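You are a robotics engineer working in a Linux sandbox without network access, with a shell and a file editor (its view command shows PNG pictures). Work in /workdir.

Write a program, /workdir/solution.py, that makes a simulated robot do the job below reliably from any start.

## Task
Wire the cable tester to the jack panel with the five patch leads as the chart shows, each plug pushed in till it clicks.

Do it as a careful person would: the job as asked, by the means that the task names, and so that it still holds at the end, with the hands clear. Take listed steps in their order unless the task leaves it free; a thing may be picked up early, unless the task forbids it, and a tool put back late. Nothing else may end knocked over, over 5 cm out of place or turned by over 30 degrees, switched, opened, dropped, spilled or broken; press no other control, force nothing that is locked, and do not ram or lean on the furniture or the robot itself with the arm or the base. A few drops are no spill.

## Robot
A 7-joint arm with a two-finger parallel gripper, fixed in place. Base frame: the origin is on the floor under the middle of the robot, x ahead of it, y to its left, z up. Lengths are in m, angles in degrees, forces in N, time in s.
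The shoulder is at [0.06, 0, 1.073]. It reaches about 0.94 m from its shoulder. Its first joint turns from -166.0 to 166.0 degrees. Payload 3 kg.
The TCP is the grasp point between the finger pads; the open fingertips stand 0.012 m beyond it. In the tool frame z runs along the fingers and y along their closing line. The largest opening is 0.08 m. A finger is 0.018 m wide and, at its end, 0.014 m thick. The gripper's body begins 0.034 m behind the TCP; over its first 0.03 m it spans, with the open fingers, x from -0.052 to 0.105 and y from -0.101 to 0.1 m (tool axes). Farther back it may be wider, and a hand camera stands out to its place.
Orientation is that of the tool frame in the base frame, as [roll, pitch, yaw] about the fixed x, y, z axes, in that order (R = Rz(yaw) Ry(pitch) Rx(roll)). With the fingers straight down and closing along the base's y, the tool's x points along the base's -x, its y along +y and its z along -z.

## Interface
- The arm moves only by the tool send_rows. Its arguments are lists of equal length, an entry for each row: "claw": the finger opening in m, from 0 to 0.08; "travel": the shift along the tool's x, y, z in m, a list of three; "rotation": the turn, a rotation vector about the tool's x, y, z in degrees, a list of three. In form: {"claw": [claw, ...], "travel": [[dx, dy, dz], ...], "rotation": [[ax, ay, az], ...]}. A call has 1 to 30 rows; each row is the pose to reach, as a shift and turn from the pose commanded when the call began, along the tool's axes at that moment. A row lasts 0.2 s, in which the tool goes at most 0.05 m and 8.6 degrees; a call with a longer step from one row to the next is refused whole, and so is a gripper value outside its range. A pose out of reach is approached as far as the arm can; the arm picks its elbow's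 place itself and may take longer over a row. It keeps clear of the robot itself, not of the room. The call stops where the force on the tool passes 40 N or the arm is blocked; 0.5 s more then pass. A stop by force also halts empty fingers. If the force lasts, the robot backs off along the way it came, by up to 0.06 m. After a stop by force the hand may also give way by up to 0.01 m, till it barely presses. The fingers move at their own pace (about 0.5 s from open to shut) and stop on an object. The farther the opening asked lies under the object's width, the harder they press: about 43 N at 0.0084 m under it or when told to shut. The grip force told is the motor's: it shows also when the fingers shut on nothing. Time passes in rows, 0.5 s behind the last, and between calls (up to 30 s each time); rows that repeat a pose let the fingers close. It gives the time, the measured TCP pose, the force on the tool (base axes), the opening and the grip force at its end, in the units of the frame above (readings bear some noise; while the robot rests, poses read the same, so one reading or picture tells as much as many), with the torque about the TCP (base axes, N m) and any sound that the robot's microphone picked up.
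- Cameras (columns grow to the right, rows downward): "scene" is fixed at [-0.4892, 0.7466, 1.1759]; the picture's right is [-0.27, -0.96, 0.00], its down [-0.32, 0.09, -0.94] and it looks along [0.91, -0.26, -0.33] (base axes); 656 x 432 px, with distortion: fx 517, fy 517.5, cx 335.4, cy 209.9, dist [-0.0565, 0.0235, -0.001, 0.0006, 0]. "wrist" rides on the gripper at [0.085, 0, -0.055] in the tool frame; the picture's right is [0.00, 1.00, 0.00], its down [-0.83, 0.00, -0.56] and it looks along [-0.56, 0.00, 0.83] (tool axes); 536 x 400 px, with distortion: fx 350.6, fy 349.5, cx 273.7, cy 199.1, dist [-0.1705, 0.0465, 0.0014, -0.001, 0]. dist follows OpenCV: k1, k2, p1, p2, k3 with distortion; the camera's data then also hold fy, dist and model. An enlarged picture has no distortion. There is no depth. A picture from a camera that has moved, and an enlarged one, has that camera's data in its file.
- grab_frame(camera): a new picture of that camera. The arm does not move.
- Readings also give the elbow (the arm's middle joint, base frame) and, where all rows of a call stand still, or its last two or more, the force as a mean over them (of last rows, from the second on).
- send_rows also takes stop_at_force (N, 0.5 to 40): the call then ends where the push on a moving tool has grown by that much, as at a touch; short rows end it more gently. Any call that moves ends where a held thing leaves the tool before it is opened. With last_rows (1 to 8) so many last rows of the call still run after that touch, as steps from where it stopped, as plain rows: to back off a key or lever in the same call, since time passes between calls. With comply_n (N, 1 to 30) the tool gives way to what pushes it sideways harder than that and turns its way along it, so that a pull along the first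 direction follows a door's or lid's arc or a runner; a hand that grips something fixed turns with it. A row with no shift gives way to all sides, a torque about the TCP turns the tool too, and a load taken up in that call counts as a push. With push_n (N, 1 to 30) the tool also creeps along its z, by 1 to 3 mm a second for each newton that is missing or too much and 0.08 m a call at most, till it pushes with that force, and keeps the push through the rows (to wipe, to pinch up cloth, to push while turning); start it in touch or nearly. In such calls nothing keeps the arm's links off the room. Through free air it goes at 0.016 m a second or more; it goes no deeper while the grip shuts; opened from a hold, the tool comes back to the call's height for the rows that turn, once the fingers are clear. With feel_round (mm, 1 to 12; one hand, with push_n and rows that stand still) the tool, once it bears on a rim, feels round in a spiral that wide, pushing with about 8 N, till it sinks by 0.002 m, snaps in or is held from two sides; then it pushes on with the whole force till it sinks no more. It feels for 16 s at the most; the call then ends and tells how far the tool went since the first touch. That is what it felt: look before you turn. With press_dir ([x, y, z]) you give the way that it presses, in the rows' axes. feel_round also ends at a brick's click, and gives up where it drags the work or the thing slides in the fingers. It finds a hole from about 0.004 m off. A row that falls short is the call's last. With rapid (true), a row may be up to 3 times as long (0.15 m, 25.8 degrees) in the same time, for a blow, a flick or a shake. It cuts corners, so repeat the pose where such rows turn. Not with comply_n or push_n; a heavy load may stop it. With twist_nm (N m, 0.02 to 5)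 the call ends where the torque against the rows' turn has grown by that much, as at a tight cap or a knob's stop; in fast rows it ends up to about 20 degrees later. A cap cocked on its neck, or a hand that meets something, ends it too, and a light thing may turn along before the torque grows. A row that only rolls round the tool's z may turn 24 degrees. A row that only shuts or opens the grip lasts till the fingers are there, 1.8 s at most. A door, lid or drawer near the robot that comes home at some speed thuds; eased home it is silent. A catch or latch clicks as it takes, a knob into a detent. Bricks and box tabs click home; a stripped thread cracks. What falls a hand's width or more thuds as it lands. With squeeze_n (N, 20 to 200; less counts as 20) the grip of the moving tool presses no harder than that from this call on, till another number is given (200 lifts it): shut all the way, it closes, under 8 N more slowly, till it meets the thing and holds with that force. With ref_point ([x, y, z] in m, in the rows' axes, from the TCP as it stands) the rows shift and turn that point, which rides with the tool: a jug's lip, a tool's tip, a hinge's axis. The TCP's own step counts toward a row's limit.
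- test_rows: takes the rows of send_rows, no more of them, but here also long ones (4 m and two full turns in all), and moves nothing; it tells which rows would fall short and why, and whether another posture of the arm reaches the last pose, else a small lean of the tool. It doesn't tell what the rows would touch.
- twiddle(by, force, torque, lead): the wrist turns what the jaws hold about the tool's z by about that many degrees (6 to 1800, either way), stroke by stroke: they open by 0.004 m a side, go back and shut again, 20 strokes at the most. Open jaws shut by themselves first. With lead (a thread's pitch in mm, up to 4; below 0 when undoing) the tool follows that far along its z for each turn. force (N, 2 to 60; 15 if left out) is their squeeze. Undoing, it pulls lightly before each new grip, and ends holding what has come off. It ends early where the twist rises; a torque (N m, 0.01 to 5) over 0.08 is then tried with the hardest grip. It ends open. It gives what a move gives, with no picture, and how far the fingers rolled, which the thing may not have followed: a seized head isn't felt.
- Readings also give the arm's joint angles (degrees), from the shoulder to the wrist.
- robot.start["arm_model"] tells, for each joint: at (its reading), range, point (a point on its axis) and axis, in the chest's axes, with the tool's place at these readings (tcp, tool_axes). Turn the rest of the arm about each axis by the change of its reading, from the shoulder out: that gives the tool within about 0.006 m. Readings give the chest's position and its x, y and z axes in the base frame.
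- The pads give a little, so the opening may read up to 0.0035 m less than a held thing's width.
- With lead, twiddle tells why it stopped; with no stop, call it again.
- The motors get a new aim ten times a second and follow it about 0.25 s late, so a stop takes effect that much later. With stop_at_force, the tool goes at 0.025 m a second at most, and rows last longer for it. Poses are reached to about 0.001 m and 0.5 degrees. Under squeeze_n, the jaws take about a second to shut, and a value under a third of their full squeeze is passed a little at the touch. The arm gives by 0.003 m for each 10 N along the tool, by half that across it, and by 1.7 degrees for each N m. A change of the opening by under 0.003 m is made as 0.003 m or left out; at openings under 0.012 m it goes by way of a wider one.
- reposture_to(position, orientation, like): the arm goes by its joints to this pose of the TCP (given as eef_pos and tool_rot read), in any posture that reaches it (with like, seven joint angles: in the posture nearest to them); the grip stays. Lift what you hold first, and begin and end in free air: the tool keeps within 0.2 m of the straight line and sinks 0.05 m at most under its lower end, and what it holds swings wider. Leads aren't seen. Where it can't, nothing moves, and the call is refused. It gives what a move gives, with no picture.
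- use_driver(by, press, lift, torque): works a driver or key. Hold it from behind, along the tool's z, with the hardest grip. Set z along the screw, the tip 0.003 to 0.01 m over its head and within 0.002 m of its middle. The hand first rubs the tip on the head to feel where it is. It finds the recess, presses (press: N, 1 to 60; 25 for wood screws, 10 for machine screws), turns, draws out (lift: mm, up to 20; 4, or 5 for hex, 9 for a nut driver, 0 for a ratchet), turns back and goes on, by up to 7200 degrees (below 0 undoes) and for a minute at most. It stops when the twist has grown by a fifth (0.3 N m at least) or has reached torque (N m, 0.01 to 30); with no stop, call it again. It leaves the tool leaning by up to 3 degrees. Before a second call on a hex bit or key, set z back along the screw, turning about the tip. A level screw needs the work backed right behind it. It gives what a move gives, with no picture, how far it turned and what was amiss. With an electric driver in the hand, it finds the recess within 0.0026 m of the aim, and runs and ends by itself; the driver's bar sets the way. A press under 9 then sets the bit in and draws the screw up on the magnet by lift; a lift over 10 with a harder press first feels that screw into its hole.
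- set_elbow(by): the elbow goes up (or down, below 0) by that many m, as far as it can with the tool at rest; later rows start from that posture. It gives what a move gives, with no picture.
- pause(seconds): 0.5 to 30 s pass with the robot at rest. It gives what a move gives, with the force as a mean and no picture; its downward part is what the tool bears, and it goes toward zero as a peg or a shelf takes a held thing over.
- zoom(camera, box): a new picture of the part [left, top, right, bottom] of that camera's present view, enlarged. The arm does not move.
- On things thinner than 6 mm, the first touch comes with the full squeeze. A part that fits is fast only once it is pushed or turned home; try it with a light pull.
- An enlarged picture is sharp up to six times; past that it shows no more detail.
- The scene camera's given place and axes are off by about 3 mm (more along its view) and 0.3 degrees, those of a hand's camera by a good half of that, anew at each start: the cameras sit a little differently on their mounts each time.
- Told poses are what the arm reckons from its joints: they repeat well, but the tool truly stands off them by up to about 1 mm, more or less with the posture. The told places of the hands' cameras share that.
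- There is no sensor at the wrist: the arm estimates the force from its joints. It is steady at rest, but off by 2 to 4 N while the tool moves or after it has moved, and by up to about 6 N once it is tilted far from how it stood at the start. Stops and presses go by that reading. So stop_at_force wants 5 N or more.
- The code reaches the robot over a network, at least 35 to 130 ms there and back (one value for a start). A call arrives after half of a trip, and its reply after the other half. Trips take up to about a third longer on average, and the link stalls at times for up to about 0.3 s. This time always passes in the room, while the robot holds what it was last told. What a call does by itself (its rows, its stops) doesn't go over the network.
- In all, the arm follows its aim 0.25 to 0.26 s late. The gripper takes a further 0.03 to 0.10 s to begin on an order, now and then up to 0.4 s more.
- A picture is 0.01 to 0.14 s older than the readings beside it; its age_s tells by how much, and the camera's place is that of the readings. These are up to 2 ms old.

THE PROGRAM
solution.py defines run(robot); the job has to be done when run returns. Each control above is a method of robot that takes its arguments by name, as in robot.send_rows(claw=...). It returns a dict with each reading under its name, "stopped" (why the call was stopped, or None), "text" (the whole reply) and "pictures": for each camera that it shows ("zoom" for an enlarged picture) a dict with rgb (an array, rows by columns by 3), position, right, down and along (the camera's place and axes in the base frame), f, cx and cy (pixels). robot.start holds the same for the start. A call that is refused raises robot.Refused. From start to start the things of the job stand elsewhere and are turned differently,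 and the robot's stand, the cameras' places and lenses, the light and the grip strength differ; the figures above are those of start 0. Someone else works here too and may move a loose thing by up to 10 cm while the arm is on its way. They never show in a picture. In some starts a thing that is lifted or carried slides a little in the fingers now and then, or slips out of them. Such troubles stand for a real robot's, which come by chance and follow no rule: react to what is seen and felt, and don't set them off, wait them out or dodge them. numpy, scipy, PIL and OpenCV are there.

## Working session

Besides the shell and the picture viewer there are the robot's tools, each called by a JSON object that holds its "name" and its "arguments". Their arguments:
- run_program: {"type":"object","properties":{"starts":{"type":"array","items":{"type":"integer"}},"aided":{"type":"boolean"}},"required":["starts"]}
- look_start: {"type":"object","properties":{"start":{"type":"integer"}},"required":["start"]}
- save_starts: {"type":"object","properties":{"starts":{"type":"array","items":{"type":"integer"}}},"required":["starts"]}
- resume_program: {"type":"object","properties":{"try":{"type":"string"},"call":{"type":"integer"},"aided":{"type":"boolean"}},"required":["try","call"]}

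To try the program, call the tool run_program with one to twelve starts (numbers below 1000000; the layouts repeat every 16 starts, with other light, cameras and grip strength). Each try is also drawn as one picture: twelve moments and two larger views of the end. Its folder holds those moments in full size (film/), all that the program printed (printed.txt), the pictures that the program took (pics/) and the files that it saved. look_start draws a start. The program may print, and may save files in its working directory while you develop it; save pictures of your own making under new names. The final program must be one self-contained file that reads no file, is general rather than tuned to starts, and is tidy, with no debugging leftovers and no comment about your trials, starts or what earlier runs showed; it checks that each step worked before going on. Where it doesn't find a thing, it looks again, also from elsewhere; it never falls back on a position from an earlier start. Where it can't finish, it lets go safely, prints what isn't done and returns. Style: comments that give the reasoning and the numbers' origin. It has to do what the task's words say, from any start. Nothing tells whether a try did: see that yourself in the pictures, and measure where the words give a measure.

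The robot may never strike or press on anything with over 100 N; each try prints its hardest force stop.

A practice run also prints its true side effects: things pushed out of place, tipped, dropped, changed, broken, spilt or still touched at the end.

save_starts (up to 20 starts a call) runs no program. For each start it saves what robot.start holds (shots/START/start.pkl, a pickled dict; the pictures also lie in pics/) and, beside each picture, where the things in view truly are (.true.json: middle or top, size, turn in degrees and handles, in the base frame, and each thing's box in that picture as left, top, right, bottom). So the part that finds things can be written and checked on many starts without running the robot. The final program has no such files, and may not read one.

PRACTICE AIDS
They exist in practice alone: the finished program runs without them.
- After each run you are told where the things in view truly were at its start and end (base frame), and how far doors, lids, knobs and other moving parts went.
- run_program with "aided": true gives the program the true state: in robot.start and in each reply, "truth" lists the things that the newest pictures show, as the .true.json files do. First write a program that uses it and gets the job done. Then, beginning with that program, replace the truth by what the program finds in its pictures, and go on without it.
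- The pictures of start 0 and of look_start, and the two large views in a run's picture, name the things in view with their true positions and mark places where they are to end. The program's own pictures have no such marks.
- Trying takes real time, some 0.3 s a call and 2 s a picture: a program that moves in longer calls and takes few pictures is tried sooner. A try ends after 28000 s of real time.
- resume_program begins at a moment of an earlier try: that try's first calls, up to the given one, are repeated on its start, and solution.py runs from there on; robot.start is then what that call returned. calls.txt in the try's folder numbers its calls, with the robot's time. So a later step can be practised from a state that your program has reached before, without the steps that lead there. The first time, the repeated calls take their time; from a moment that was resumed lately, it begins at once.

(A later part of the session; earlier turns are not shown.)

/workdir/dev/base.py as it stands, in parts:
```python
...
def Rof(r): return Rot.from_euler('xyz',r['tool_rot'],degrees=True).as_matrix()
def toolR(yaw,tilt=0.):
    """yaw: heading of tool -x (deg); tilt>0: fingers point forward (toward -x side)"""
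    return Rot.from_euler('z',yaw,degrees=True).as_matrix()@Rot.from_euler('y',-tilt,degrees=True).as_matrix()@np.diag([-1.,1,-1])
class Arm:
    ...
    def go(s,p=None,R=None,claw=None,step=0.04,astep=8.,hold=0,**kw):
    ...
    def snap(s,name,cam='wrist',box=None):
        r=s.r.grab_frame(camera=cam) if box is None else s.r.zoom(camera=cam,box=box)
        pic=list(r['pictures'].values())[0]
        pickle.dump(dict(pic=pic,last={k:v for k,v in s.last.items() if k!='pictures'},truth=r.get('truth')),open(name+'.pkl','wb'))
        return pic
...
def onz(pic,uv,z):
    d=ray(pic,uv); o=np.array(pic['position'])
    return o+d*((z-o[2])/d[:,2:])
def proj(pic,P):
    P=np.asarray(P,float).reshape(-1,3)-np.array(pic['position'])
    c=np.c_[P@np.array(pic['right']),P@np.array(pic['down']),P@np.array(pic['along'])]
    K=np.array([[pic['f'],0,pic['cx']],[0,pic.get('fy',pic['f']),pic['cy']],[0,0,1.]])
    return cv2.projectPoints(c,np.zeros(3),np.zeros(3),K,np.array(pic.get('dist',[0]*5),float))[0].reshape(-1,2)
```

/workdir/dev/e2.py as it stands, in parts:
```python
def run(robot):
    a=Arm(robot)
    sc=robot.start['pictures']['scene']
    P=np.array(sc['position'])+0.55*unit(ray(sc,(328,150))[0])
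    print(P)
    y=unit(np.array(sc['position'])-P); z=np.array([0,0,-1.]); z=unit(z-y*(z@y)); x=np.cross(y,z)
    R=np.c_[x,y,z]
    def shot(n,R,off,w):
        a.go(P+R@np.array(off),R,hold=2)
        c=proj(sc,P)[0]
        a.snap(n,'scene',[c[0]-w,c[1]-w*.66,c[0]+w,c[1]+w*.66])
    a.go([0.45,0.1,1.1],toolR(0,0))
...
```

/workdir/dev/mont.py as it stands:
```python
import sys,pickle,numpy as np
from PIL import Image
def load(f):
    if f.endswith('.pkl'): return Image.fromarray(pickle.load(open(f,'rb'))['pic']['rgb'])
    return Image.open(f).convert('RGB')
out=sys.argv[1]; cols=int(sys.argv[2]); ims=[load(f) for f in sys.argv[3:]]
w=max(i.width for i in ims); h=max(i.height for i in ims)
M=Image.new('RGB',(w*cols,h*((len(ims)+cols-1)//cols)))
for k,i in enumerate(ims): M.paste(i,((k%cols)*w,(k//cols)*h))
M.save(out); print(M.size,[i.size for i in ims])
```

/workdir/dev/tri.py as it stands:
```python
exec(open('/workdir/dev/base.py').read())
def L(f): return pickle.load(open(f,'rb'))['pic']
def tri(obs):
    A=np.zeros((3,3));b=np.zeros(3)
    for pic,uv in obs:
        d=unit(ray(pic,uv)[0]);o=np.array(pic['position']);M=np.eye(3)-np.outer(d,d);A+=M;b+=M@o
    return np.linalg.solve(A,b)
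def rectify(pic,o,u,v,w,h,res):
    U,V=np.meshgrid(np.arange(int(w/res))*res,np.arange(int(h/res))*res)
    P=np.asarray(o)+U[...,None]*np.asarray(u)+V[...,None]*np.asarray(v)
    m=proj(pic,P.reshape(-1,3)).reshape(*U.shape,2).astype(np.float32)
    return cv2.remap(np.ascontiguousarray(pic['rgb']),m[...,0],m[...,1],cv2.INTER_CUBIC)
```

View /workdir/pics/m1.png

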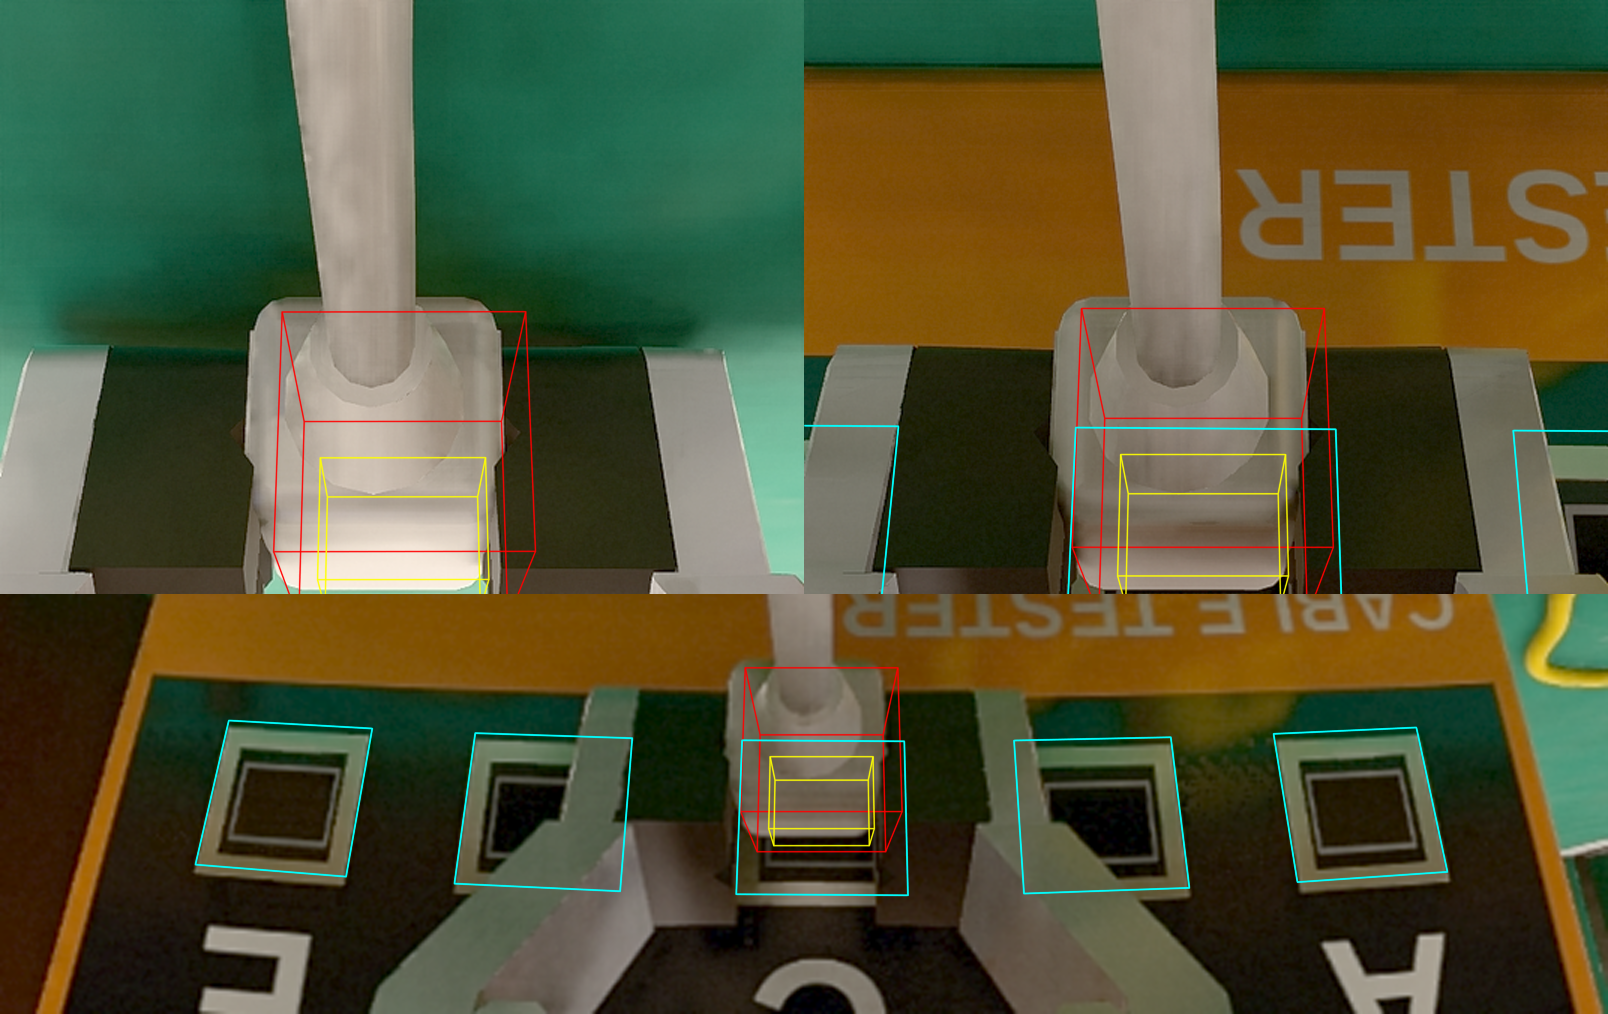

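```bash
cd /workdir; sed -n 17,24p runs/006_start2/calls.txt; cat > dev/e4.py <<'EOF'
def run(robot):
    a=Arm(robot);a.claw=0
    p0=a.p.copy();R=toolR(0,25)
    a.snap('jz',box=[55,290,145,358])
    a.snap('pz',box=[194,265,354,385])
    def feel(n,rad):
        r=robot.send_rows(claw=[0.]*3,travel=[[0,0,0]]*3,rotation=[[0,0,0]]*3,push_n=n,feel_round=rad,press_dir=(a.R.T@[1.,0,0]).tolist())
        a.p=np.array(r['eef_pos']);a.R=Rof(r);a.last=r
        print('FEEL',r['stopped'],r['text'].replace('\n','; '))
    a.go(p0+[0.002,0,0],R)
    feel(25,4)
    a.snap('i1')
    a.go(a.p+[-0.003,0,0],step=0.001,hold=2)
    a.go(a.p+[-0.003,0,0],step=0.001,hold=2)
    a.go(a.p+[0.002,0,0],step=0.001,hold=2)
    a.go(claw=0.022,hold=3)
    a.go(a.p+[-0.01,0,0.04]);a.snap('i2');a.snap('i2z',box=[214,200,334,290])
    a.go(a.p+[0,0,0.04],claw=0.08);a.go([0.47,-0.149,0.80],toolR(0,25));a.go([0.49,-0.149,0.785],toolR(0,25));a.snap('k0');a.snap('k0z',box=[224,310,324,400])
    a.go([0.47,-0.149,0.85],toolR(0,0));a.snap('k1');c=proj(a.snap('k1'),[0.532,-0.149,0.782])[0];a.snap('k1z',box=[c[0]-45,c[1]-33,c[0]+45,c[1]+33])
    a.go([0.42,-0.1,1.0],toolR(0,0),claw=0.08);a.snap('i3')
EOF
cat dev/base.py dev/e4.py > solution.py
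```

```text
17 19.6 s zoom
18 22.3 s send_rows
19 22.4 s zoom
20 23.5 s send_rows
21 24.3 s send_rows
22 24.4 s grab_frame
23 24.4 s zoom
24 24.5 s zoom
```

{"name": "resume_program", "arguments": {"try": "006_start2", "call": 21}}

```text
start 2: the program ran to its end; ended at 46 s after 23 calls; force stops 1, the hardest at 40 N; side effects: none; picture: runs/007_start2/film.png
truly, at the start (base frame, m): red patch lead middle [0.719, 0.385, 0.743]; red patch plug middle [0.608, 0.311, 0.746], turned 112.0 degrees; red patch plug middle [0.587, 0.363, 0.746], turned 112.0 degrees; yellow patch lead middle [0.552, 0.184, 0.743]; yellow patch plug middle [0.469, 0.076, 0.746], turned 112.0 degrees; yellow patch plug middle [0.448, 0.128, 0.746], turned 112.0 degrees; white patch lead middle [0.395, -0.022, 0.743]; white patch plug middle [0.452, -0.143, 0.746], turned -167.0 degrees; white patch plug middle [0.398, -0.156, 0.746], turned -167.0 degrees; blue patch lead middle [0.594, -0.386, 0.743]; blue patch plug middle [0.461, -0.383, 0.746], turned 77.0 degrees; blue patch plug middle [0.474, -0.329, 0.746], turned 77.0 degrees; grey patch lead middle [0.537, -0.493, 0.743]; grey patch plug middle [0.411, -0.537, 0.746], turned 97.0 degrees; grey patch plug middle [0.405, -0.481, 0.746], turned 97.0 degrees
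truly, at the end (base frame, m): red patch lead middle [0.719, 0.385, 0.743]; red patch plug middle [0.608, 0.311, 0.746], turned 112.0 degrees; red patch plug middle [0.587, 0.363, 0.746], turned 112.0 degrees; yellow patch lead middle [0.552, 0.184, 0.743]; yellow patch plug middle [0.469, 0.076, 0.746], turned 112.0 degrees; yellow patch plug middle [0.448, 0.128, 0.746], turned 112.0 degrees; white patch lead middle [0.384, 0.041, 0.751]; white patch plug middle [0.43, -0.08, 0.746], turned -163.0 degrees; white patch plug middle [0.515, 0.042, 0.784], turned -90.0 degrees; blue patch lead middle [0.594, -0.386, 0.743]; blue patch plug middle [0.461, -0.383, 0.746], turned 77.0 degrees; blue patch plug middle [0.474, -0.329, 0.746], turned 77.0 degrees; grey patch lead middle [0.537, -0.493, 0.743]; grey patch plug middle [0.411, -0.537, 0.746], turned 97.0 degrees; grey patch plug middle [0.405, -0.481, 0.746], turned 97.0 degrees; wiring chart middle [0.813, -0.087, 0.873], turned -100.0 degrees
 eef_pos: [0.5088, 0.0422, 0.793]; tool_rot: [-180.0, 24.0, -179.9]; wrist_force: [2.1, -1.2, -1.2]; mean force: [2.04, -1.13, -1.23]; wrist_torque: [-0.03, -0.14, -0.19]; width: 0.0137; grasp_force: 42.8; joint angles: [28.8, 25.8, -26.1, 155.3, -20.2, -24.3, 27.4]; stops so far: 1, the hardest at 40 N
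GO [0.5088 0.0422 0.793 ] | None t: 37.3; eef_pos: [0.5075, 0.0427, 0.7929]; tool_rot: [-180.0, 24.0, -179.9]; wrist_force: [-1.1, 0.5, 0.0]; mean force: [-0.64, 0.3, -0.19]; wrist_torque: [-0.08, -0.07, -0.14]; width: 0.0217; grasp_force: 0.0; joint angles: [29.0, 25.8, -26.2, 155.5, -20.0, -24.5, 27.4]; stops so far: 1, the hardest at 40 N
GO [0.4975 0.0427 0.8329] | None t: 38.2; eef_pos: [0.4972, 0.0419, 0.8324]; tool_rot: [179.9, 24.0, -179.9]; wrist_force: [-2.2, -2.0, -2.2]; wrist_torque: [0.18, -0.3, -0.01]; width: 0.0217; grasp_force: 0.0; joint angles: [32.7, 15.8, -30.2, 159.9, -18.6, -18.7, 24.0]; stops so far: 1, the hardest at 40 N
GO [0.4972 0.0419 0.8724] | None t: 39.8; eef_pos: [0.4979, 0.0426, 0.873]; tool_rot: [179.9, 24.0, -179.9]; wrist_force: [-1.8, -1.1, 0.7]; wrist_torque: [0.13, -0.06, 0.03]; width: 0.0796; grasp_force: 0.1; joint angles: [44.8, 6.0, -40.7, 162.0, -10.7, -10.6, 15.9]; stops so far: 1, the hardest at 40 N
GO [ 0.47  -0.149  0.8  ] | None t: 41.6; eef_pos: [0.4687, -0.1503, 0.7999]; tool_rot: [-179.9, 25.0, -179.8]; wrist_force: [-3.0, -1.6, 1.2]; wrist_torque: [0.13, -0.28, -0.11]; width: 0.0796; grasp_force: 0.1; joint angles: [-7.2, 26.4, -27.4, 152.7, -53.1, -30.5, 23.7]; stops so far: 1, the hardest at 40 N
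GO [ 0.49  -0.149  0.785] | None t: 42.4; eef_pos: [0.4908, -0.1472, 0.785]; tool_rot: [-179.8, 24.7, 179.8]; wrist_force: [-2.4, -3.3, 2.1]; wrist_torque: [0.43, -0.1, 0.16]; width: 0.0796; grasp_force: 0.1; joint angles: [-9.5, 29.4, -22.4, 149.1, -49.1, -28.9, 22.9]; stops so far: 1, the hardest at 40 N
GO [ 0.47  -0.149  0.85 ] | None t: 44.6; eef_pos: [0.4696, -0.1504, 0.8495]; tool_rot: [179.9, 0.4, 179.9]; wrist_force: [-0.7, -3.7, 0.7]; wrist_torque: [0.5, -0.09, -0.07]; width: 0.0796; grasp_force: 0.0; joint angles: [-70.7, 10.8, 47.2, 149.3, -18.8, 24.2, -6.7]; stops so far: 1, the hardest at 40 N
GO [ 0.42 -0.1   1.  ] | None t: 46.4; eef_pos: [0.4209, -0.0992, 1.0005]; tool_rot: [179.9, -0.1, -180.0]; wrist_force: [-1.1, -1.6, 0.3]; wrist_torque: [0.29, -0.09, 0.04]; width: 0.0796; grasp_force: 0.1; joint angles: [-57.8, -33.3, 43.1, 154.3, 27.4, 54.7, -36.5]; stops so far: 1, the hardest at 40 N
```

```bash
cd /workdir; D=$(ls -d runs/*|tail -1); sed 's/joint angles[^;]*;//; s/wrist_//g; s/chest[^;]*;//g' $D/printed.txt | cut -c1-700 | head -6; cd $D; python3 ../../dev/mont.py ../../pics/m1.png 3 jz.pkl pz.pkl i1.pkl i2z.pkl k0z.pkl k1z.pkl; python3 -c "
from PIL import Image;import numpy as np
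i=np.array(Image.open('../../pics/m1.png'));Image.fromarray((255*(i/255)**.6).astype('uint8')).save('../../pics/m1.png')"
```

```text
GO [0.4961 0.0409 0.7914] | None t: 25.2; eef_pos: [0.4954, 0.0405, 0.7912]; tool_rot: [-179.6, 24.9, -179.8]; force: [-0.8, -1.0, 0.1]; torque: [0.15, -0.11, -0.04]; width: 0.0137; grasp_force: 42.9;  stops so far: 1, the hardest at 40 N
FEEL stopped in row 3: it sank and bears again, or is held from two sides; the commanded pose is now the measured one t: 30.6; eef_pos: [0.5112, 0.0421, 0.7931]; tool_rot: [180.0, 23.9, -179.9]; force: [-3.6, -1.2, -0.1]; mean force: [-10.89, -1.64, 0.77]; torque: [-0.06, -0.01, -0.2]; width: 0.0137; grasp_force: 43.0;  elbow: [0.2568, 0.0659, 1.3248]; joints allow a turn about the tool's z of: [170.0, -270.0]; the tool went since the first touch: [0.0133, 0.0017, 0.0019];   heard: snap; stops so far: 1, the hardest at 40 N; stopped in row 3: it sank and bears again, or is held from two sides; the commanded pose is now the measured one
GO [0.5082 0.0421 0.7931] | None t: 32.4; eef_pos: [0.5112, 0.042, 0.793]; tool_rot: [179.9, 24.1, -179.9]; force: [4.1, -0.6, -2.1]; mean force: [4.08, -0.68, -1.99]; torque: [-0.02, -0.1, -0.18]; width: 0.0137; grasp_force: 43.1;  stops so far: 1, the hardest at 40 N
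GO [0.5082 0.042  0.793 ] | None t: 34.2; eef_pos: [0.5088, 0.0422, 0.7929]; tool_rot: [179.9, 24.2, -179.9]; force: [7.3, -0.9, -2.3]; mean force: [7.54, -0.39, -2.38]; torque: [-0.03, -0.14, -0.17]; width: 0.0137; grasp_force: 42.8;  stops so far: 1, the hardest at 40 N
GO [0.5108 0.0422 0.7929] | None t: 35.7; eef_pos: [0.5088, 0.0422, 0.793]; tool_rot: [-180.0, 24.0, -179.9]; force: [2.1, -1.2, -1.2]; mean force: [2.04, -1.13, -1.23]; torque: [-0.03, -0.14, -0.19]; width: 0.0137; grasp_force: 42.8;  stops so far: 1, the hardest at 40 N
GO [0.5088 0.0422 0.793 ] | None t: 37.3; eef_pos: [0.5075, 0.0427, 0.7929]; tool_rot: [-180.0, 24.0, -179.9]; force: [-1.1, 0.5, 0.0]; mean force: [-0.64, 0.3, -0.19]; torque: [-0.08, -0.07, -0.14]; width: 0.0217; grasp_force: 0.0;  stops so far: 1, the hardest at 40 N
(1608, 800) [(536, 396), (536, 396), (536, 400), (536, 396), (536, 396), (536, 396)]
```

View /workdir/pics/m1.png

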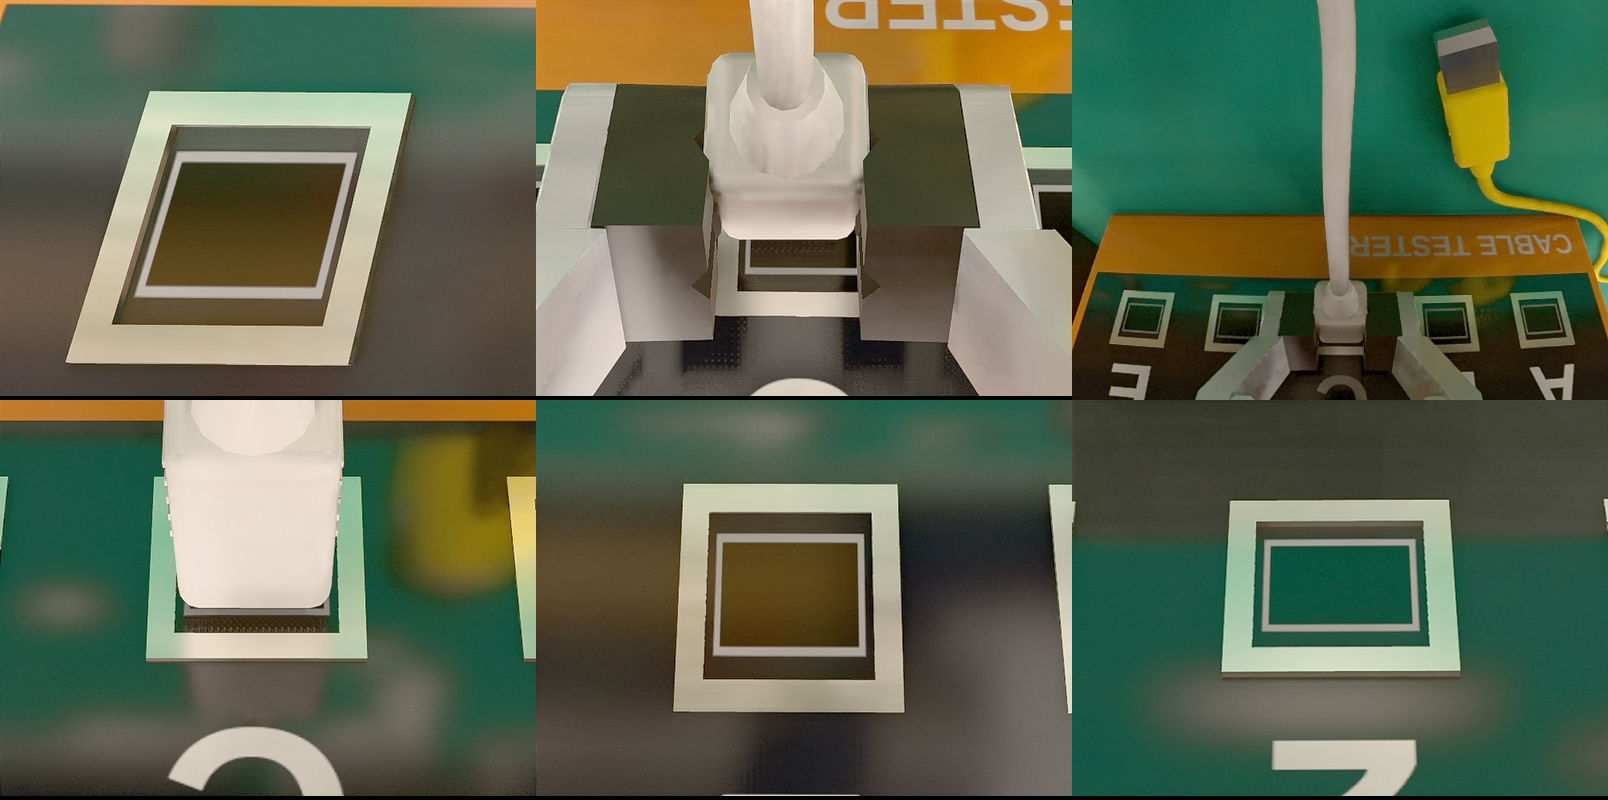

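{"name": "save_starts", "arguments": {"starts": [16,17,18,19,20,21,22,23,24,25,26,27,28,29,30,31,32,33,34,35]}}

```text
shots/16: start.pkl, pics/000_scene.true.json, pics/000_wrist.true.json
shots/17: start.pkl, pics/000_scene.true.json, pics/000_wrist.true.json
shots/18: start.pkl, pics/000_scene.true.json, pics/000_wrist.true.json
shots/19: start.pkl, pics/000_scene.true.json, pics/000_wrist.true.json
shots/20: start.pkl, pics/000_scene.true.json, pics/000_wrist.true.json
shots/21: start.pkl, pics/000_scene.true.json, pics/000_wrist.true.json
shots/22: start.pkl, pics/000_scene.true.json, pics/000_wrist.true.json
shots/23: start.pkl, pics/000_scene.true.json, pics/000_wrist.true.json
shots/24: start.pkl, pics/000_scene.true.json, pics/000_wrist.true.json
shots/25: start.pkl, pics/000_scene.true.json, pics/000_wrist.true.json
shots/26: start.pkl, pics/000_scene.true.json, pics/000_wrist.true.json
shots/27: start.pkl, pics/000_scene.true.json, pics/000_wrist.true.json
shots/28: start.pkl, pics/000_scene.true.json, pics/000_wrist.true.json
shots/29: start.pkl, pics/000_scene.true.json, pics/000_wrist.true.json
shots/30: start.pkl, pics/000_scene.true.json, pics/000_wrist.true.json
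shots/31: start.pkl, pics/000_scene.true.json, pics/000_wrist.true.json
shots/32: start.pkl, pics/000_scene.true.json, pics/000_wrist.true.json
shots/33: start.pkl, pics/000_scene.true.json, pics/000_wrist.true.json
shots/34: start.pkl, pics/000_scene.true.json, pics/000_wrist.true.json
shots/35: start.pkl, pics/000_scene.true.json, pics/000_wrist.true.json
```

```bash
cd /workdir
python3 - <<'EOF'
exec(open('dev/tri.py').read())
from PIL import Image
rows=[];
for s in range(0,36):
    st=pickle.load(open(f'shots/{s}/start.pkl','rb'));p=st['pictures']['wrist']
    if s%3==0: rows.append(cv2.resize(np.ascontiguousarray(np.hstack([p['rgb'][270:400,50:170],p['rgb'][270:400,380:500]])),None,fx=1.6,fy=1.6,interpolation=cv2.INTER_CUBIC))
    sc=st['pictures']['scene']['rgb']; hsv=cv2.cvtColor(np.ascontiguousarray(sc),cv2.COLOR_RGB2HSV)
    m=(hsv[...,0]>=5)&(hsv[...,0]<=18)&(hsv[...,1]>170)&(hsv[...,2]>60)
    n,lab,stt,cen=cv2.connectedComponentsWithStats(cv2.morphologyEx(m.astype(np.uint8),cv2.MORPH_OPEN,np.ones((3,3))))
    o=np.argsort(-stt[1:,4])[:2]+1
    print(s,[(int(stt[k,4]),np.round(onz(st['pictures']['scene'],cen[k],0.80)[0,:2],2).tolist(),np.median(hsv[lab==k],0).tolist()) for k in o],p['f'],p['cx'],p['cy'])
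Image.fromarray(np.vstack([np.hstack(rows[i:i+4]) for i in (0,4,8)])).save('pics/m1.png')
EOF
```

```text
0 [(5287, [0.39, 0.61], [14.0, 245.0, 163.0]), (1679, [2.82, -2.65], [18.0, 204.0, 118.0])] 350.6 273.7 199.1
1 [(5686, [0.38, 0.61], [13.0, 221.0, 202.0]), (410, [0.3, 0.53], [15.0, 245.0, 111.0])] 350.6 273.7 199.1
2 [(6272, [0.6, 0.06], [14.0, 242.0, 118.0]), (38, [0.23, -3.04], [18.0, 241.0, 69.0])] 350.6 273.7 199.1
3 [(1886, [0.5, 0.36], [14.0, 233.0, 115.0]), (163, [0.38, 0.32], [16.0, 216.0, 88.0])] 350.6 273.7 199.1
4 [(3575, [0.48, 0.37], [13.0, 221.0, 184.0]), (77, [0.38, 0.3], [15.0, 210.0, 114.0])] 350.6 273.7 199.1
5 [(5457, [0.45, 0.39], [14.0, 235.0, 139.0]), (195, [0.37, 0.33], [17.0, 240.0, 97.0])] 350.6 273.7 199.1
6 [(1609, [0.44, 0.42], [13.0, 198.0, 154.0])] 350.6 273.7 199.1
7 [(4220, [0.47, 0.39], [15.0, 239.0, 165.0]), (340, [0.38, 0.32], [16.0, 233.5, 86.0])] 350.6 273.7 199.1
8 [(1694, [0.58, 0.01], [14.0, 241.0, 145.0]), (61, [0.48, 0.01], [16.0, 219.0, 144.0])] 350.6 273.7 199.1
9 [(4898, [0.61, 0.05], [14.0, 230.0, 107.0])] 350.6 273.7 199.1
10 [(6504, [0.6, 0.01], [13.0, 226.0, 139.0])] 350.6 273.7 199.1
11 [(5469, [0.69, 0.06], [14.0, 222.0, 148.0]), (280, [0.07, -5.37], [18.0, 200.0, 110.0])] 350.6 273.7 199.1
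12 [(3154, [0.47, 0.42], [13.0, 217.0, 140.5]), (149, [0.38, 0.31], [16.0, 226.0, 111.0])] 350.6 273.7 199.1
13 [(2231, [0.45, 0.48], [13.0, 229.0, 163.0]), (442, [0.46, 0.23], [15.0, 240.0, 79.0])] 350.6 273.7 199.1
14 [(1800, [0.61, 0.03], [13.0, 209.0, 174.0]), (9, [0.49, -0.04], [15.0, 190.0, 95.0])] 350.6 273.7 199.1
15 [(2764, [0.46, 0.39], [13.0, 235.0, 200.0]), (135, [0.38, 0.28], [16.0, 214.0, 88.0])] 350.6 273.7 199.1
16 [(2362, [0.4, 0.59], [14.0, 237.5, 116.0]), (225, [0.29, 0.77], [14.0, 214.0, 167.0])] 350.6 273.7 199.1
17 [(4178, [0.4, 0.61], [13.0, 213.0, 194.0]), (789, [0.27, 0.5], [15.0, 250.0, 107.0])] 350.6 273.7 199.1
18 [(2998, [0.6, 0.06], [13.0, 237.0, 131.0]), (9, [0.58, 0.21], [15.0, 216.0, 98.0])] 350.6 273.7 199.1
19 [(4320, [0.49, 0.36], [13.0, 235.0, 136.0]), (1298, [3.09, -3.04], [17.0, 218.0, 75.0])] 350.6 273.7 199.1
20 [(3697, [0.47, 0.4], [13.0, 212.0, 156.0])] 350.6 273.7 199.1
21 [(3061, [0.47, 0.39], [14.0, 231.0, 114.0]), (12, [0.35, 0.49], [15.0, 205.5, 108.0])] 350.6 273.7 199.1
22 [(5729, [0.46, 0.4], [14.0, 244.0, 134.0])] 350.6 273.7 199.1
23 [(5705, [0.46, 0.39], [15.0, 244.0, 123.0]), (284, [0.37, 0.33], [17.0, 240.0, 95.0])] 350.6 273.7 199.1
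24 [(5865, [0.59, 0.06], [13.0, 232.0, 160.0]), (988, [0.07, -3.71], [18.0, 228.0, 84.0])] 350.6 273.7 199.1
25 [(5442, [0.6, 0.05], [13.0, 237.0, 109.0])] 350.6 273.7 199.1
26 [(5918, [0.59, 0.02], [14.0, 244.0, 116.0])] 350.6 273.7 199.1
27 [(5197, [0.71, 0.05], [14.0, 221.0, 150.0]), (346, [0.6, 0.05], [16.0, 245.5, 104.0])] 350.6 273.7 199.1
28 [(4441, [0.48, 0.39], [14.0, 238.0, 159.0]), (281, [0.39, 0.31], [15.0, 245.0, 79.0])] 350.6 273.7 199.1
29 [(4895, [0.45, 0.39], [15.0, 236.0, 132.0])] 350.6 273.7 199.1
30 [(3318, [0.61, 0.0], [13.0, 215.0, 192.0]), (9, [0.48, 0.0], [16.0, 211.0, 95.0])] 350.6 273.7 199.1
31 [(5303, [0.45, 0.39], [15.0, 223.0, 144.0]), (9, [0.28, 0.43], [11.0, 190.0, 71.0])] 350.6 273.7 199.1
32 [(2065, [0.4, 0.59], [14.0, 238.0, 147.0]), (175, [0.26, 0.79], [14.0, 202.0, 227.0])] 350.6 273.7 199.1
33 [(5606, [0.39, 0.61], [14.0, 244.0, 111.0]), (546, [0.27, 0.54], [15.0, 249.0, 86.0])] 350.6 273.7 199.1
34 [(5805, [0.59, 0.07], [14.0, 236.0, 113.0])] 350.6 273.7 199.1
35 [(5510, [0.5, 0.36], [14.0, 227.0, 131.0]), (245, [0.42, 0.29], [16.0, 239.0, 88.0])] 350.6 273.7 199.1
```

View /workdir/pics/m1.png

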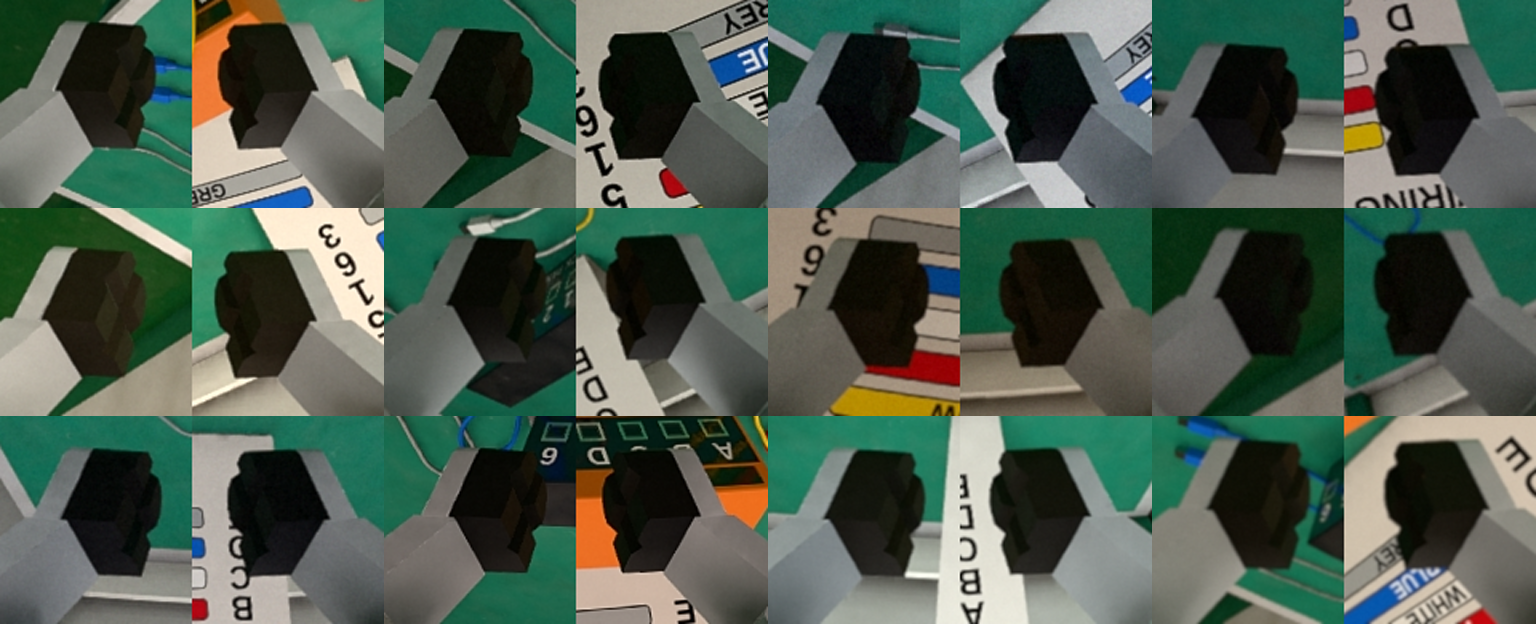

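```bash
cd /workdir; cat > dev/p1_geom.py <<'EOF'
import itertools

import cv2
import numpy as np
from scipy import ndimage
from scipy.optimize import least_squares, linear_sum_assignment
from scipy.spatial.transform import Rotation

UP = np.array([0.0, 0.0, 1.0])


# ---------------------------------------------------------------- geometry

def unit(v):
    v = np.asarray(v, float)
    return v / np.linalg.norm(v, axis=-1, keepdims=True)


def wrap(angle):
    """An angle in degrees, brought into -180..180."""
    return (angle + 180.0) % 360.0 - 180.0


def level(heading):
    """The horizontal unit vector with this heading."""
    return np.array([np.cos(np.radians(heading)), np.sin(np.radians(heading)), 0.0])


def heading_of(v):
    return float(np.degrees(np.arctan2(v[1], v[0])))


def turned(heading, pitch=0.0, roll=0.0):
    """Axes (x ahead, y left, z up) at a heading; a positive pitch raises x."""
    return Rotation.from_euler("ZYX", [heading, -pitch, roll], degrees=True).as_matrix()


def tool_axes(heading, tilt=0.0, roll=0.0):
    """The hand pointing down, its camera trailing behind `heading`.

    A positive tilt swings the fingertips forward, so the hand leans back.
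    """
    return turned(heading, 0.0, roll) @ turned(0.0, tilt) @ np.diag([-1.0, 1.0, -1.0])


def grid(*ranges):
    """All combinations of the values in `ranges`, one to a row."""
    return np.stack(np.meshgrid(*ranges, indexing="ij"), -1).reshape(-1, len(ranges))


def span(half, step):
    """Values from -half to half, zero among them."""
    n = int(round(half / step))
    return np.arange(-n, n + 1) * step


def along(a, b, n):
    """n points spread evenly from a to b."""
    return np.linspace(np.asarray(a, float), np.asarray(b, float), n)


class View:
    """A picture with its camera model; `shift` corrects the camera's place."""

    def __init__(self, picture, shift=(0.0, 0.0, 0.0)):
        self.rgb = np.ascontiguousarray(picture["rgb"])
        self.origin = np.asarray(picture["position"], float) + shift
        self.axes = np.array([picture["right"], picture["down"], picture["along"]], float)
        self.focal = np.array([picture["f"], picture.get("fy", picture["f"])], float)
        self.centre = np.array([picture["cx"], picture["cy"]], float)
        self.dist = np.asarray(picture.get("dist", np.zeros(5)), float)
        self.size = np.array(self.rgb.shape[1::-1])
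        self.colour = cv2.GaussianBlur(self.rgb.astype(np.float32), (0, 0), 0.7)
        # On a log scale an edge has the same contrast in light and in shade;
        # the offset keeps the grain of dark parts from passing for edges.
        self.log = np.log(self.colour + 12.0)
        self.bright = np.log(self.colour.mean(2) + 12.0)

    def project(self, points):
        c = (np.asarray(points, float) - self.origin) @ self.axes.T
        depth = np.maximum(c[..., 2], 1e-6)
        x, y = c[..., 0] / depth, c[..., 1] / depth
        k1, k2, p1, p2, k3 = self.dist
        # Far outside the picture the lens polynomial would fold back into it.
        r2 = np.minimum(x * x + y * y, 1.5)
        radial = 1 + r2 * (k1 + r2 * (k2 + r2 * k3))
        xy = np.clip(x * y, -1.0, 1.0)
        u = x * radial + 2 * p1 * xy + p2 * (r2 + 2 * np.minimum(x * x, 1.5))
        v = y * radial + 2 * p2 * xy + p1 * (r2 + 2 * np.minimum(y * y, 1.5))
        return np.stack([u, v], -1) * self.focal + self.centre

    def ray(self, pixels):
        pixels = np.asarray(pixels, float)
        matrix = np.array([[self.focal[0], 0, self.centre[0]],
                           [0, self.focal[1], self.centre[1]], [0, 0, 1.0]])
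        flat = cv2.undistortPoints(pixels.reshape(-1, 1, 2), matrix, self.dist)
        return flat.reshape(pixels.shape) @ self.axes[:2] + self.axes[2]

    def at_height(self, pixels, z):
        d = self.ray(pixels)
        return self.origin + d * (z - self.origin[2]) / d[..., 2:]

    def shows(self, pixels, margin=2):
        return ((pixels >= margin) & (pixels <= self.size - 1 - margin)).all(-1)

    def sample(self, layer, pixels):
        """A layer's values at any array of pixels, interpolated."""
        flat = np.clip(pixels.reshape(-1, 2), -5, 5000).astype(np.float32)
        # remap takes at most 32767 columns, so the list is folded into rows.
        folded = np.resize(flat, (len(flat) // 1024 + 1, 1024, 2))
        values = cv2.remap(layer, folded, None, cv2.INTER_LINEAR,
                           borderMode=cv2.BORDER_REPLICATE)
        values = values.reshape(-1, *layer.shape[2:])[:len(flat)]
        return values.reshape(*pixels.shape[:-1], *layer.shape[2:])


# ------------------------------------------------------------ edge fitting

class Outline:
    """Points on a thing's edges, in its own axes.

    Each has a tangent and a direction across the edge, toward the bright side
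    where one side is known to be brighter.
    """

    def __init__(self, segments, spacing):
        points, tangents, across, group = [], [], [], []
        for index, (a, b, side) in enumerate(segments):
            step = np.subtract(b, a)
            n = max(2, int(round(np.linalg.norm(step) / spacing)))
            points.append(along(a, b, n))
            tangents.append(np.tile(unit(step), (n, 1)))
            across.append(np.tile(unit(side), (n, 1)))
            group += [index] * n
        self.points, self.tangents, self.across = map(np.vstack, (points, tangents, across))
        self.group = np.array(group)

    def seen_in(self, view, origin, axes):
        """The points' pixels and the edges' unit normals there."""
        world = origin + self.points @ axes.T
        pixels = view.project(world)
        tangent = unit(view.project(world + 1e-4 * self.tangents @ axes.T) - pixels + 1e-12)
        normal = np.stack([-tangent[:, 1], tangent[:, 0]], -1)
        side = view.project(world + 1e-4 * self.across @ axes.T) - pixels
        return pixels, normal * np.where((normal * side).sum(1) < 0, -1.0, 1.0)[:, None]


def find_edges(view, pixels, normals, reach, least):
    """Where, within `reach` pixels along each normal, the picture brightens most."""
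    steps = span(reach + 1.5, 0.5)
    profile = view.sample(view.bright, pixels[:, None] + normals[:, None] * steps[:, None])
    slope = profile[:, 4:] - profile[:, :-4]
    best = np.argmax(slope[:, 1:-1], 1) + 1
    rows = np.arange(len(pixels))
    before, peak, after = (slope[rows, best + k] for k in (-1, 0, 1))
    good = (peak > least) & (peak >= before) & (peak >= after) & view.shows(pixels, reach + 2)
    fine = np.clip(0.5 * (before - after) / (before - 2 * peak + after - 1e-9), -0.5, 0.5)
    return pixels + normals * (steps[best + 2] + 0.5 * fine)[:, None], good


def fit_outline(view, outline, pose_of, start, spread, reaches, usable=None, least=0.12):
    """Move an outline onto the picture's edges.

    pose_of turns the parameters into (origin, axes); `spread` is how far each
    may be expected to lie from `start`. Returns the parameters and, for each
    point, whether it ended within 0.7 pixels of an edge.
    """
    start, spread = np.asarray(start, float), np.asarray(spread, float)
    scaled = np.zeros(len(start))
    for reach in reaches:
        pixels, normals = outline.seen_in(view, *pose_of(start + scaled * spread))
        edges, good = find_edges(view, pixels, normals, reach, least)
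        if usable is not None:
            good &= usable

        def misses(s):
            origin, axes = pose_of(start + s * spread)
            return ((view.project(origin + outline.points @ axes.T) - edges) * normals).sum(1)

        scaled = least_squares(lambda s: np.r_[misses(s)[good], 0.3 * s], scaled, loss="cauchy",
                               f_scale=max(0.3, reach / 6), diff_step=None, max_nfev=20).x
    return start + scaled * spread, good & (np.abs(misses(scaled)) < 0.7)


def edge_scores(view, outline, origins, axes, width):
    """How well the outline lies on brightening edges, for many origins at once."""
    _, normals = outline.seen_in(view, origins.mean(0), axes)
    pixels = view.project(origins[:, None] + outline.points @ axes.T)
    step = (view.sample(view.bright, pixels + width * normals)
            - view.sample(view.bright, pixels - width * normals))
    return (np.clip(step, -0.4, 0.4) * view.shows(pixels)).mean(1)
EOF
cat > dev/t_fing.py <<'EOF'
exec(open('/workdir/dev/p1_geom.py').read())
import pickle
def Rof(r): return Rotation.from_euler('xyz',r['tool_rot'],degrees=True).as_matrix()
def outl(w,px,py,pz):
    seg=[]
    for s in (-1,1):
        y=s*(w/2+py)
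        seg.append(((px,y,pz+0.002),(px,y,0.005),(0,s,0)))
        seg.append(((px-0.003,s*(w/2+py-0.0012),pz-0.0005),(-0.006,s*(w/2+py-0.0012),pz-0.0005),(0,0,-1)))
    return Outline(seg,0.0005)
from PIL import Image
res=[];ims=[]
for s in range(36):
    st=pickle.load(open(f'/workdir/shots/{s}/start.pkl','rb'));v=View(st['pictures']['wrist']);R=Rof(st);p=np.array(st['eef_pos'])
    o=outl(st['width'],0.009,0.0095,-0.009)
    g=grid(*[span(0.006,0.00075)]*3)
    sc=edge_scores(v,o,p+g@R.T,R,2.0);g0=g[sc.argmax()]
    x,ok=fit_outline(v,o,lambda q:(p+R@q,R),g0,[0.003]*3,[4,2,2])
    res.append(x);print(s,np.round(x*1000,2),round(sc.max(),2),ok.mean().round(2),end=' | ')
    if s<6:
        im=cv2.resize(v.rgb,None,fx=4,fy=4,interpolation=cv2.INTER_CUBIC)
        for q,k in zip(v.project(p+R@x+o.points@R.T),ok): cv2.circle(im,tuple(((q+.5)*4).astype(int)),1,(0,255,0) if k else (255,0,0),-1)
        ims.append(np.hstack([im[1100:1550,280:680],im[1100:1550,1500:1900]]))
print('\n',np.mean(res,0)*1000,np.std(res,0)*1000)
Image.fromarray(np.vstack([np.hstack(ims[:2]),np.hstack(ims[2:4])])).save('/workdir/pics/m1.png')
EOF
python3 dev/t_fing.py
```

```text
0 [-0.47 -0.58  7.55] 0.3 1.0 | 1 [-0.74  0.8   5.95] 0.4 0.99 | 2 [-3.3  -1.32  8.13] 0.21 1.0 | 3 [-0.33 -2.16  5.71] 0.4 0.99 | 4 [-2.29 -0.58  5.9 ] 0.4 1.0 | 5 [0.79 0.82 1.68] 0.4 1.0 | 6 [ 0.56 -0.26  4.36] 0.4 1.0 | 7 [0.09 0.63 4.77] 0.4 0.99 | 8 [-2.08  0.62  4.54] 0.4 0.99 | 9 [-0.36 -0.63  2.07] 0.4 1.0 | 10 [ 2.74 -2.72  5.54] 0.29 0.7 | 11 [-0.63 -0.13  4.41] 0.4 1.0 | 12 [-1.42 -1.99  3.58] 0.4 0.99 | 13 [-2.19 -1.34  7.11] 0.35 0.99 | 14 [-0.78  2.7   4.88] 0.4 1.0 | 15 [-1.35  0.23  7.26] 0.3 1.0 | 16 [ 2.13 -0.99  3.41] 0.4 0.99 | 17 [-2.48  0.94  7.92] 0.28 0.99 | 18 [0.44 1.25 4.88] 0.4 1.0 | 19 [-0.09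 -0.33  5.86] 0.4 0.99 | 20 [ 1.7  -0.98  5.52] 0.4 1.0 | 21 [-1.03  0.01  7.95] 0.31 0.99 | 22 [-1.54  0.71  6.67] 0.4 0.99 | 23 [-0.95 -0.34  5.97] 0.4 1.0 | 24 [-1.1   1.01  5.45] 0.4 1.0 | 25 [-0.99 -2.03  5.09] 0.4 1.0 | 26 [-1.21  0.3   6.33] 0.4 1.0 | 27 [-3.25  0.14  7.31] 0.3 1.0 | 28 [-1.02  0.58  3.28] 0.4 1.0 | 29 [-1.13 -1.17  4.05] 0.4 1.0 | 30 [-1.3   0.    5.81] 0.4 0.97 | 31 [-0.25 -0.3   3.85] 0.4 1.0 | 32 [ 1.38 -0.13  2.23] 0.4 0.99 | 33 [1.93 1.14 5.46] 0.4 1.0 | 34 [-0.63 -2.13  5.41] 0.4 0.99 | 35 [ 0.42 -1.4   6.32] 0.4 0.99 | 
 [-0.57613634 -0.26693983  5.33864084] [1.3965419  1.14862068 1.61872721]
```

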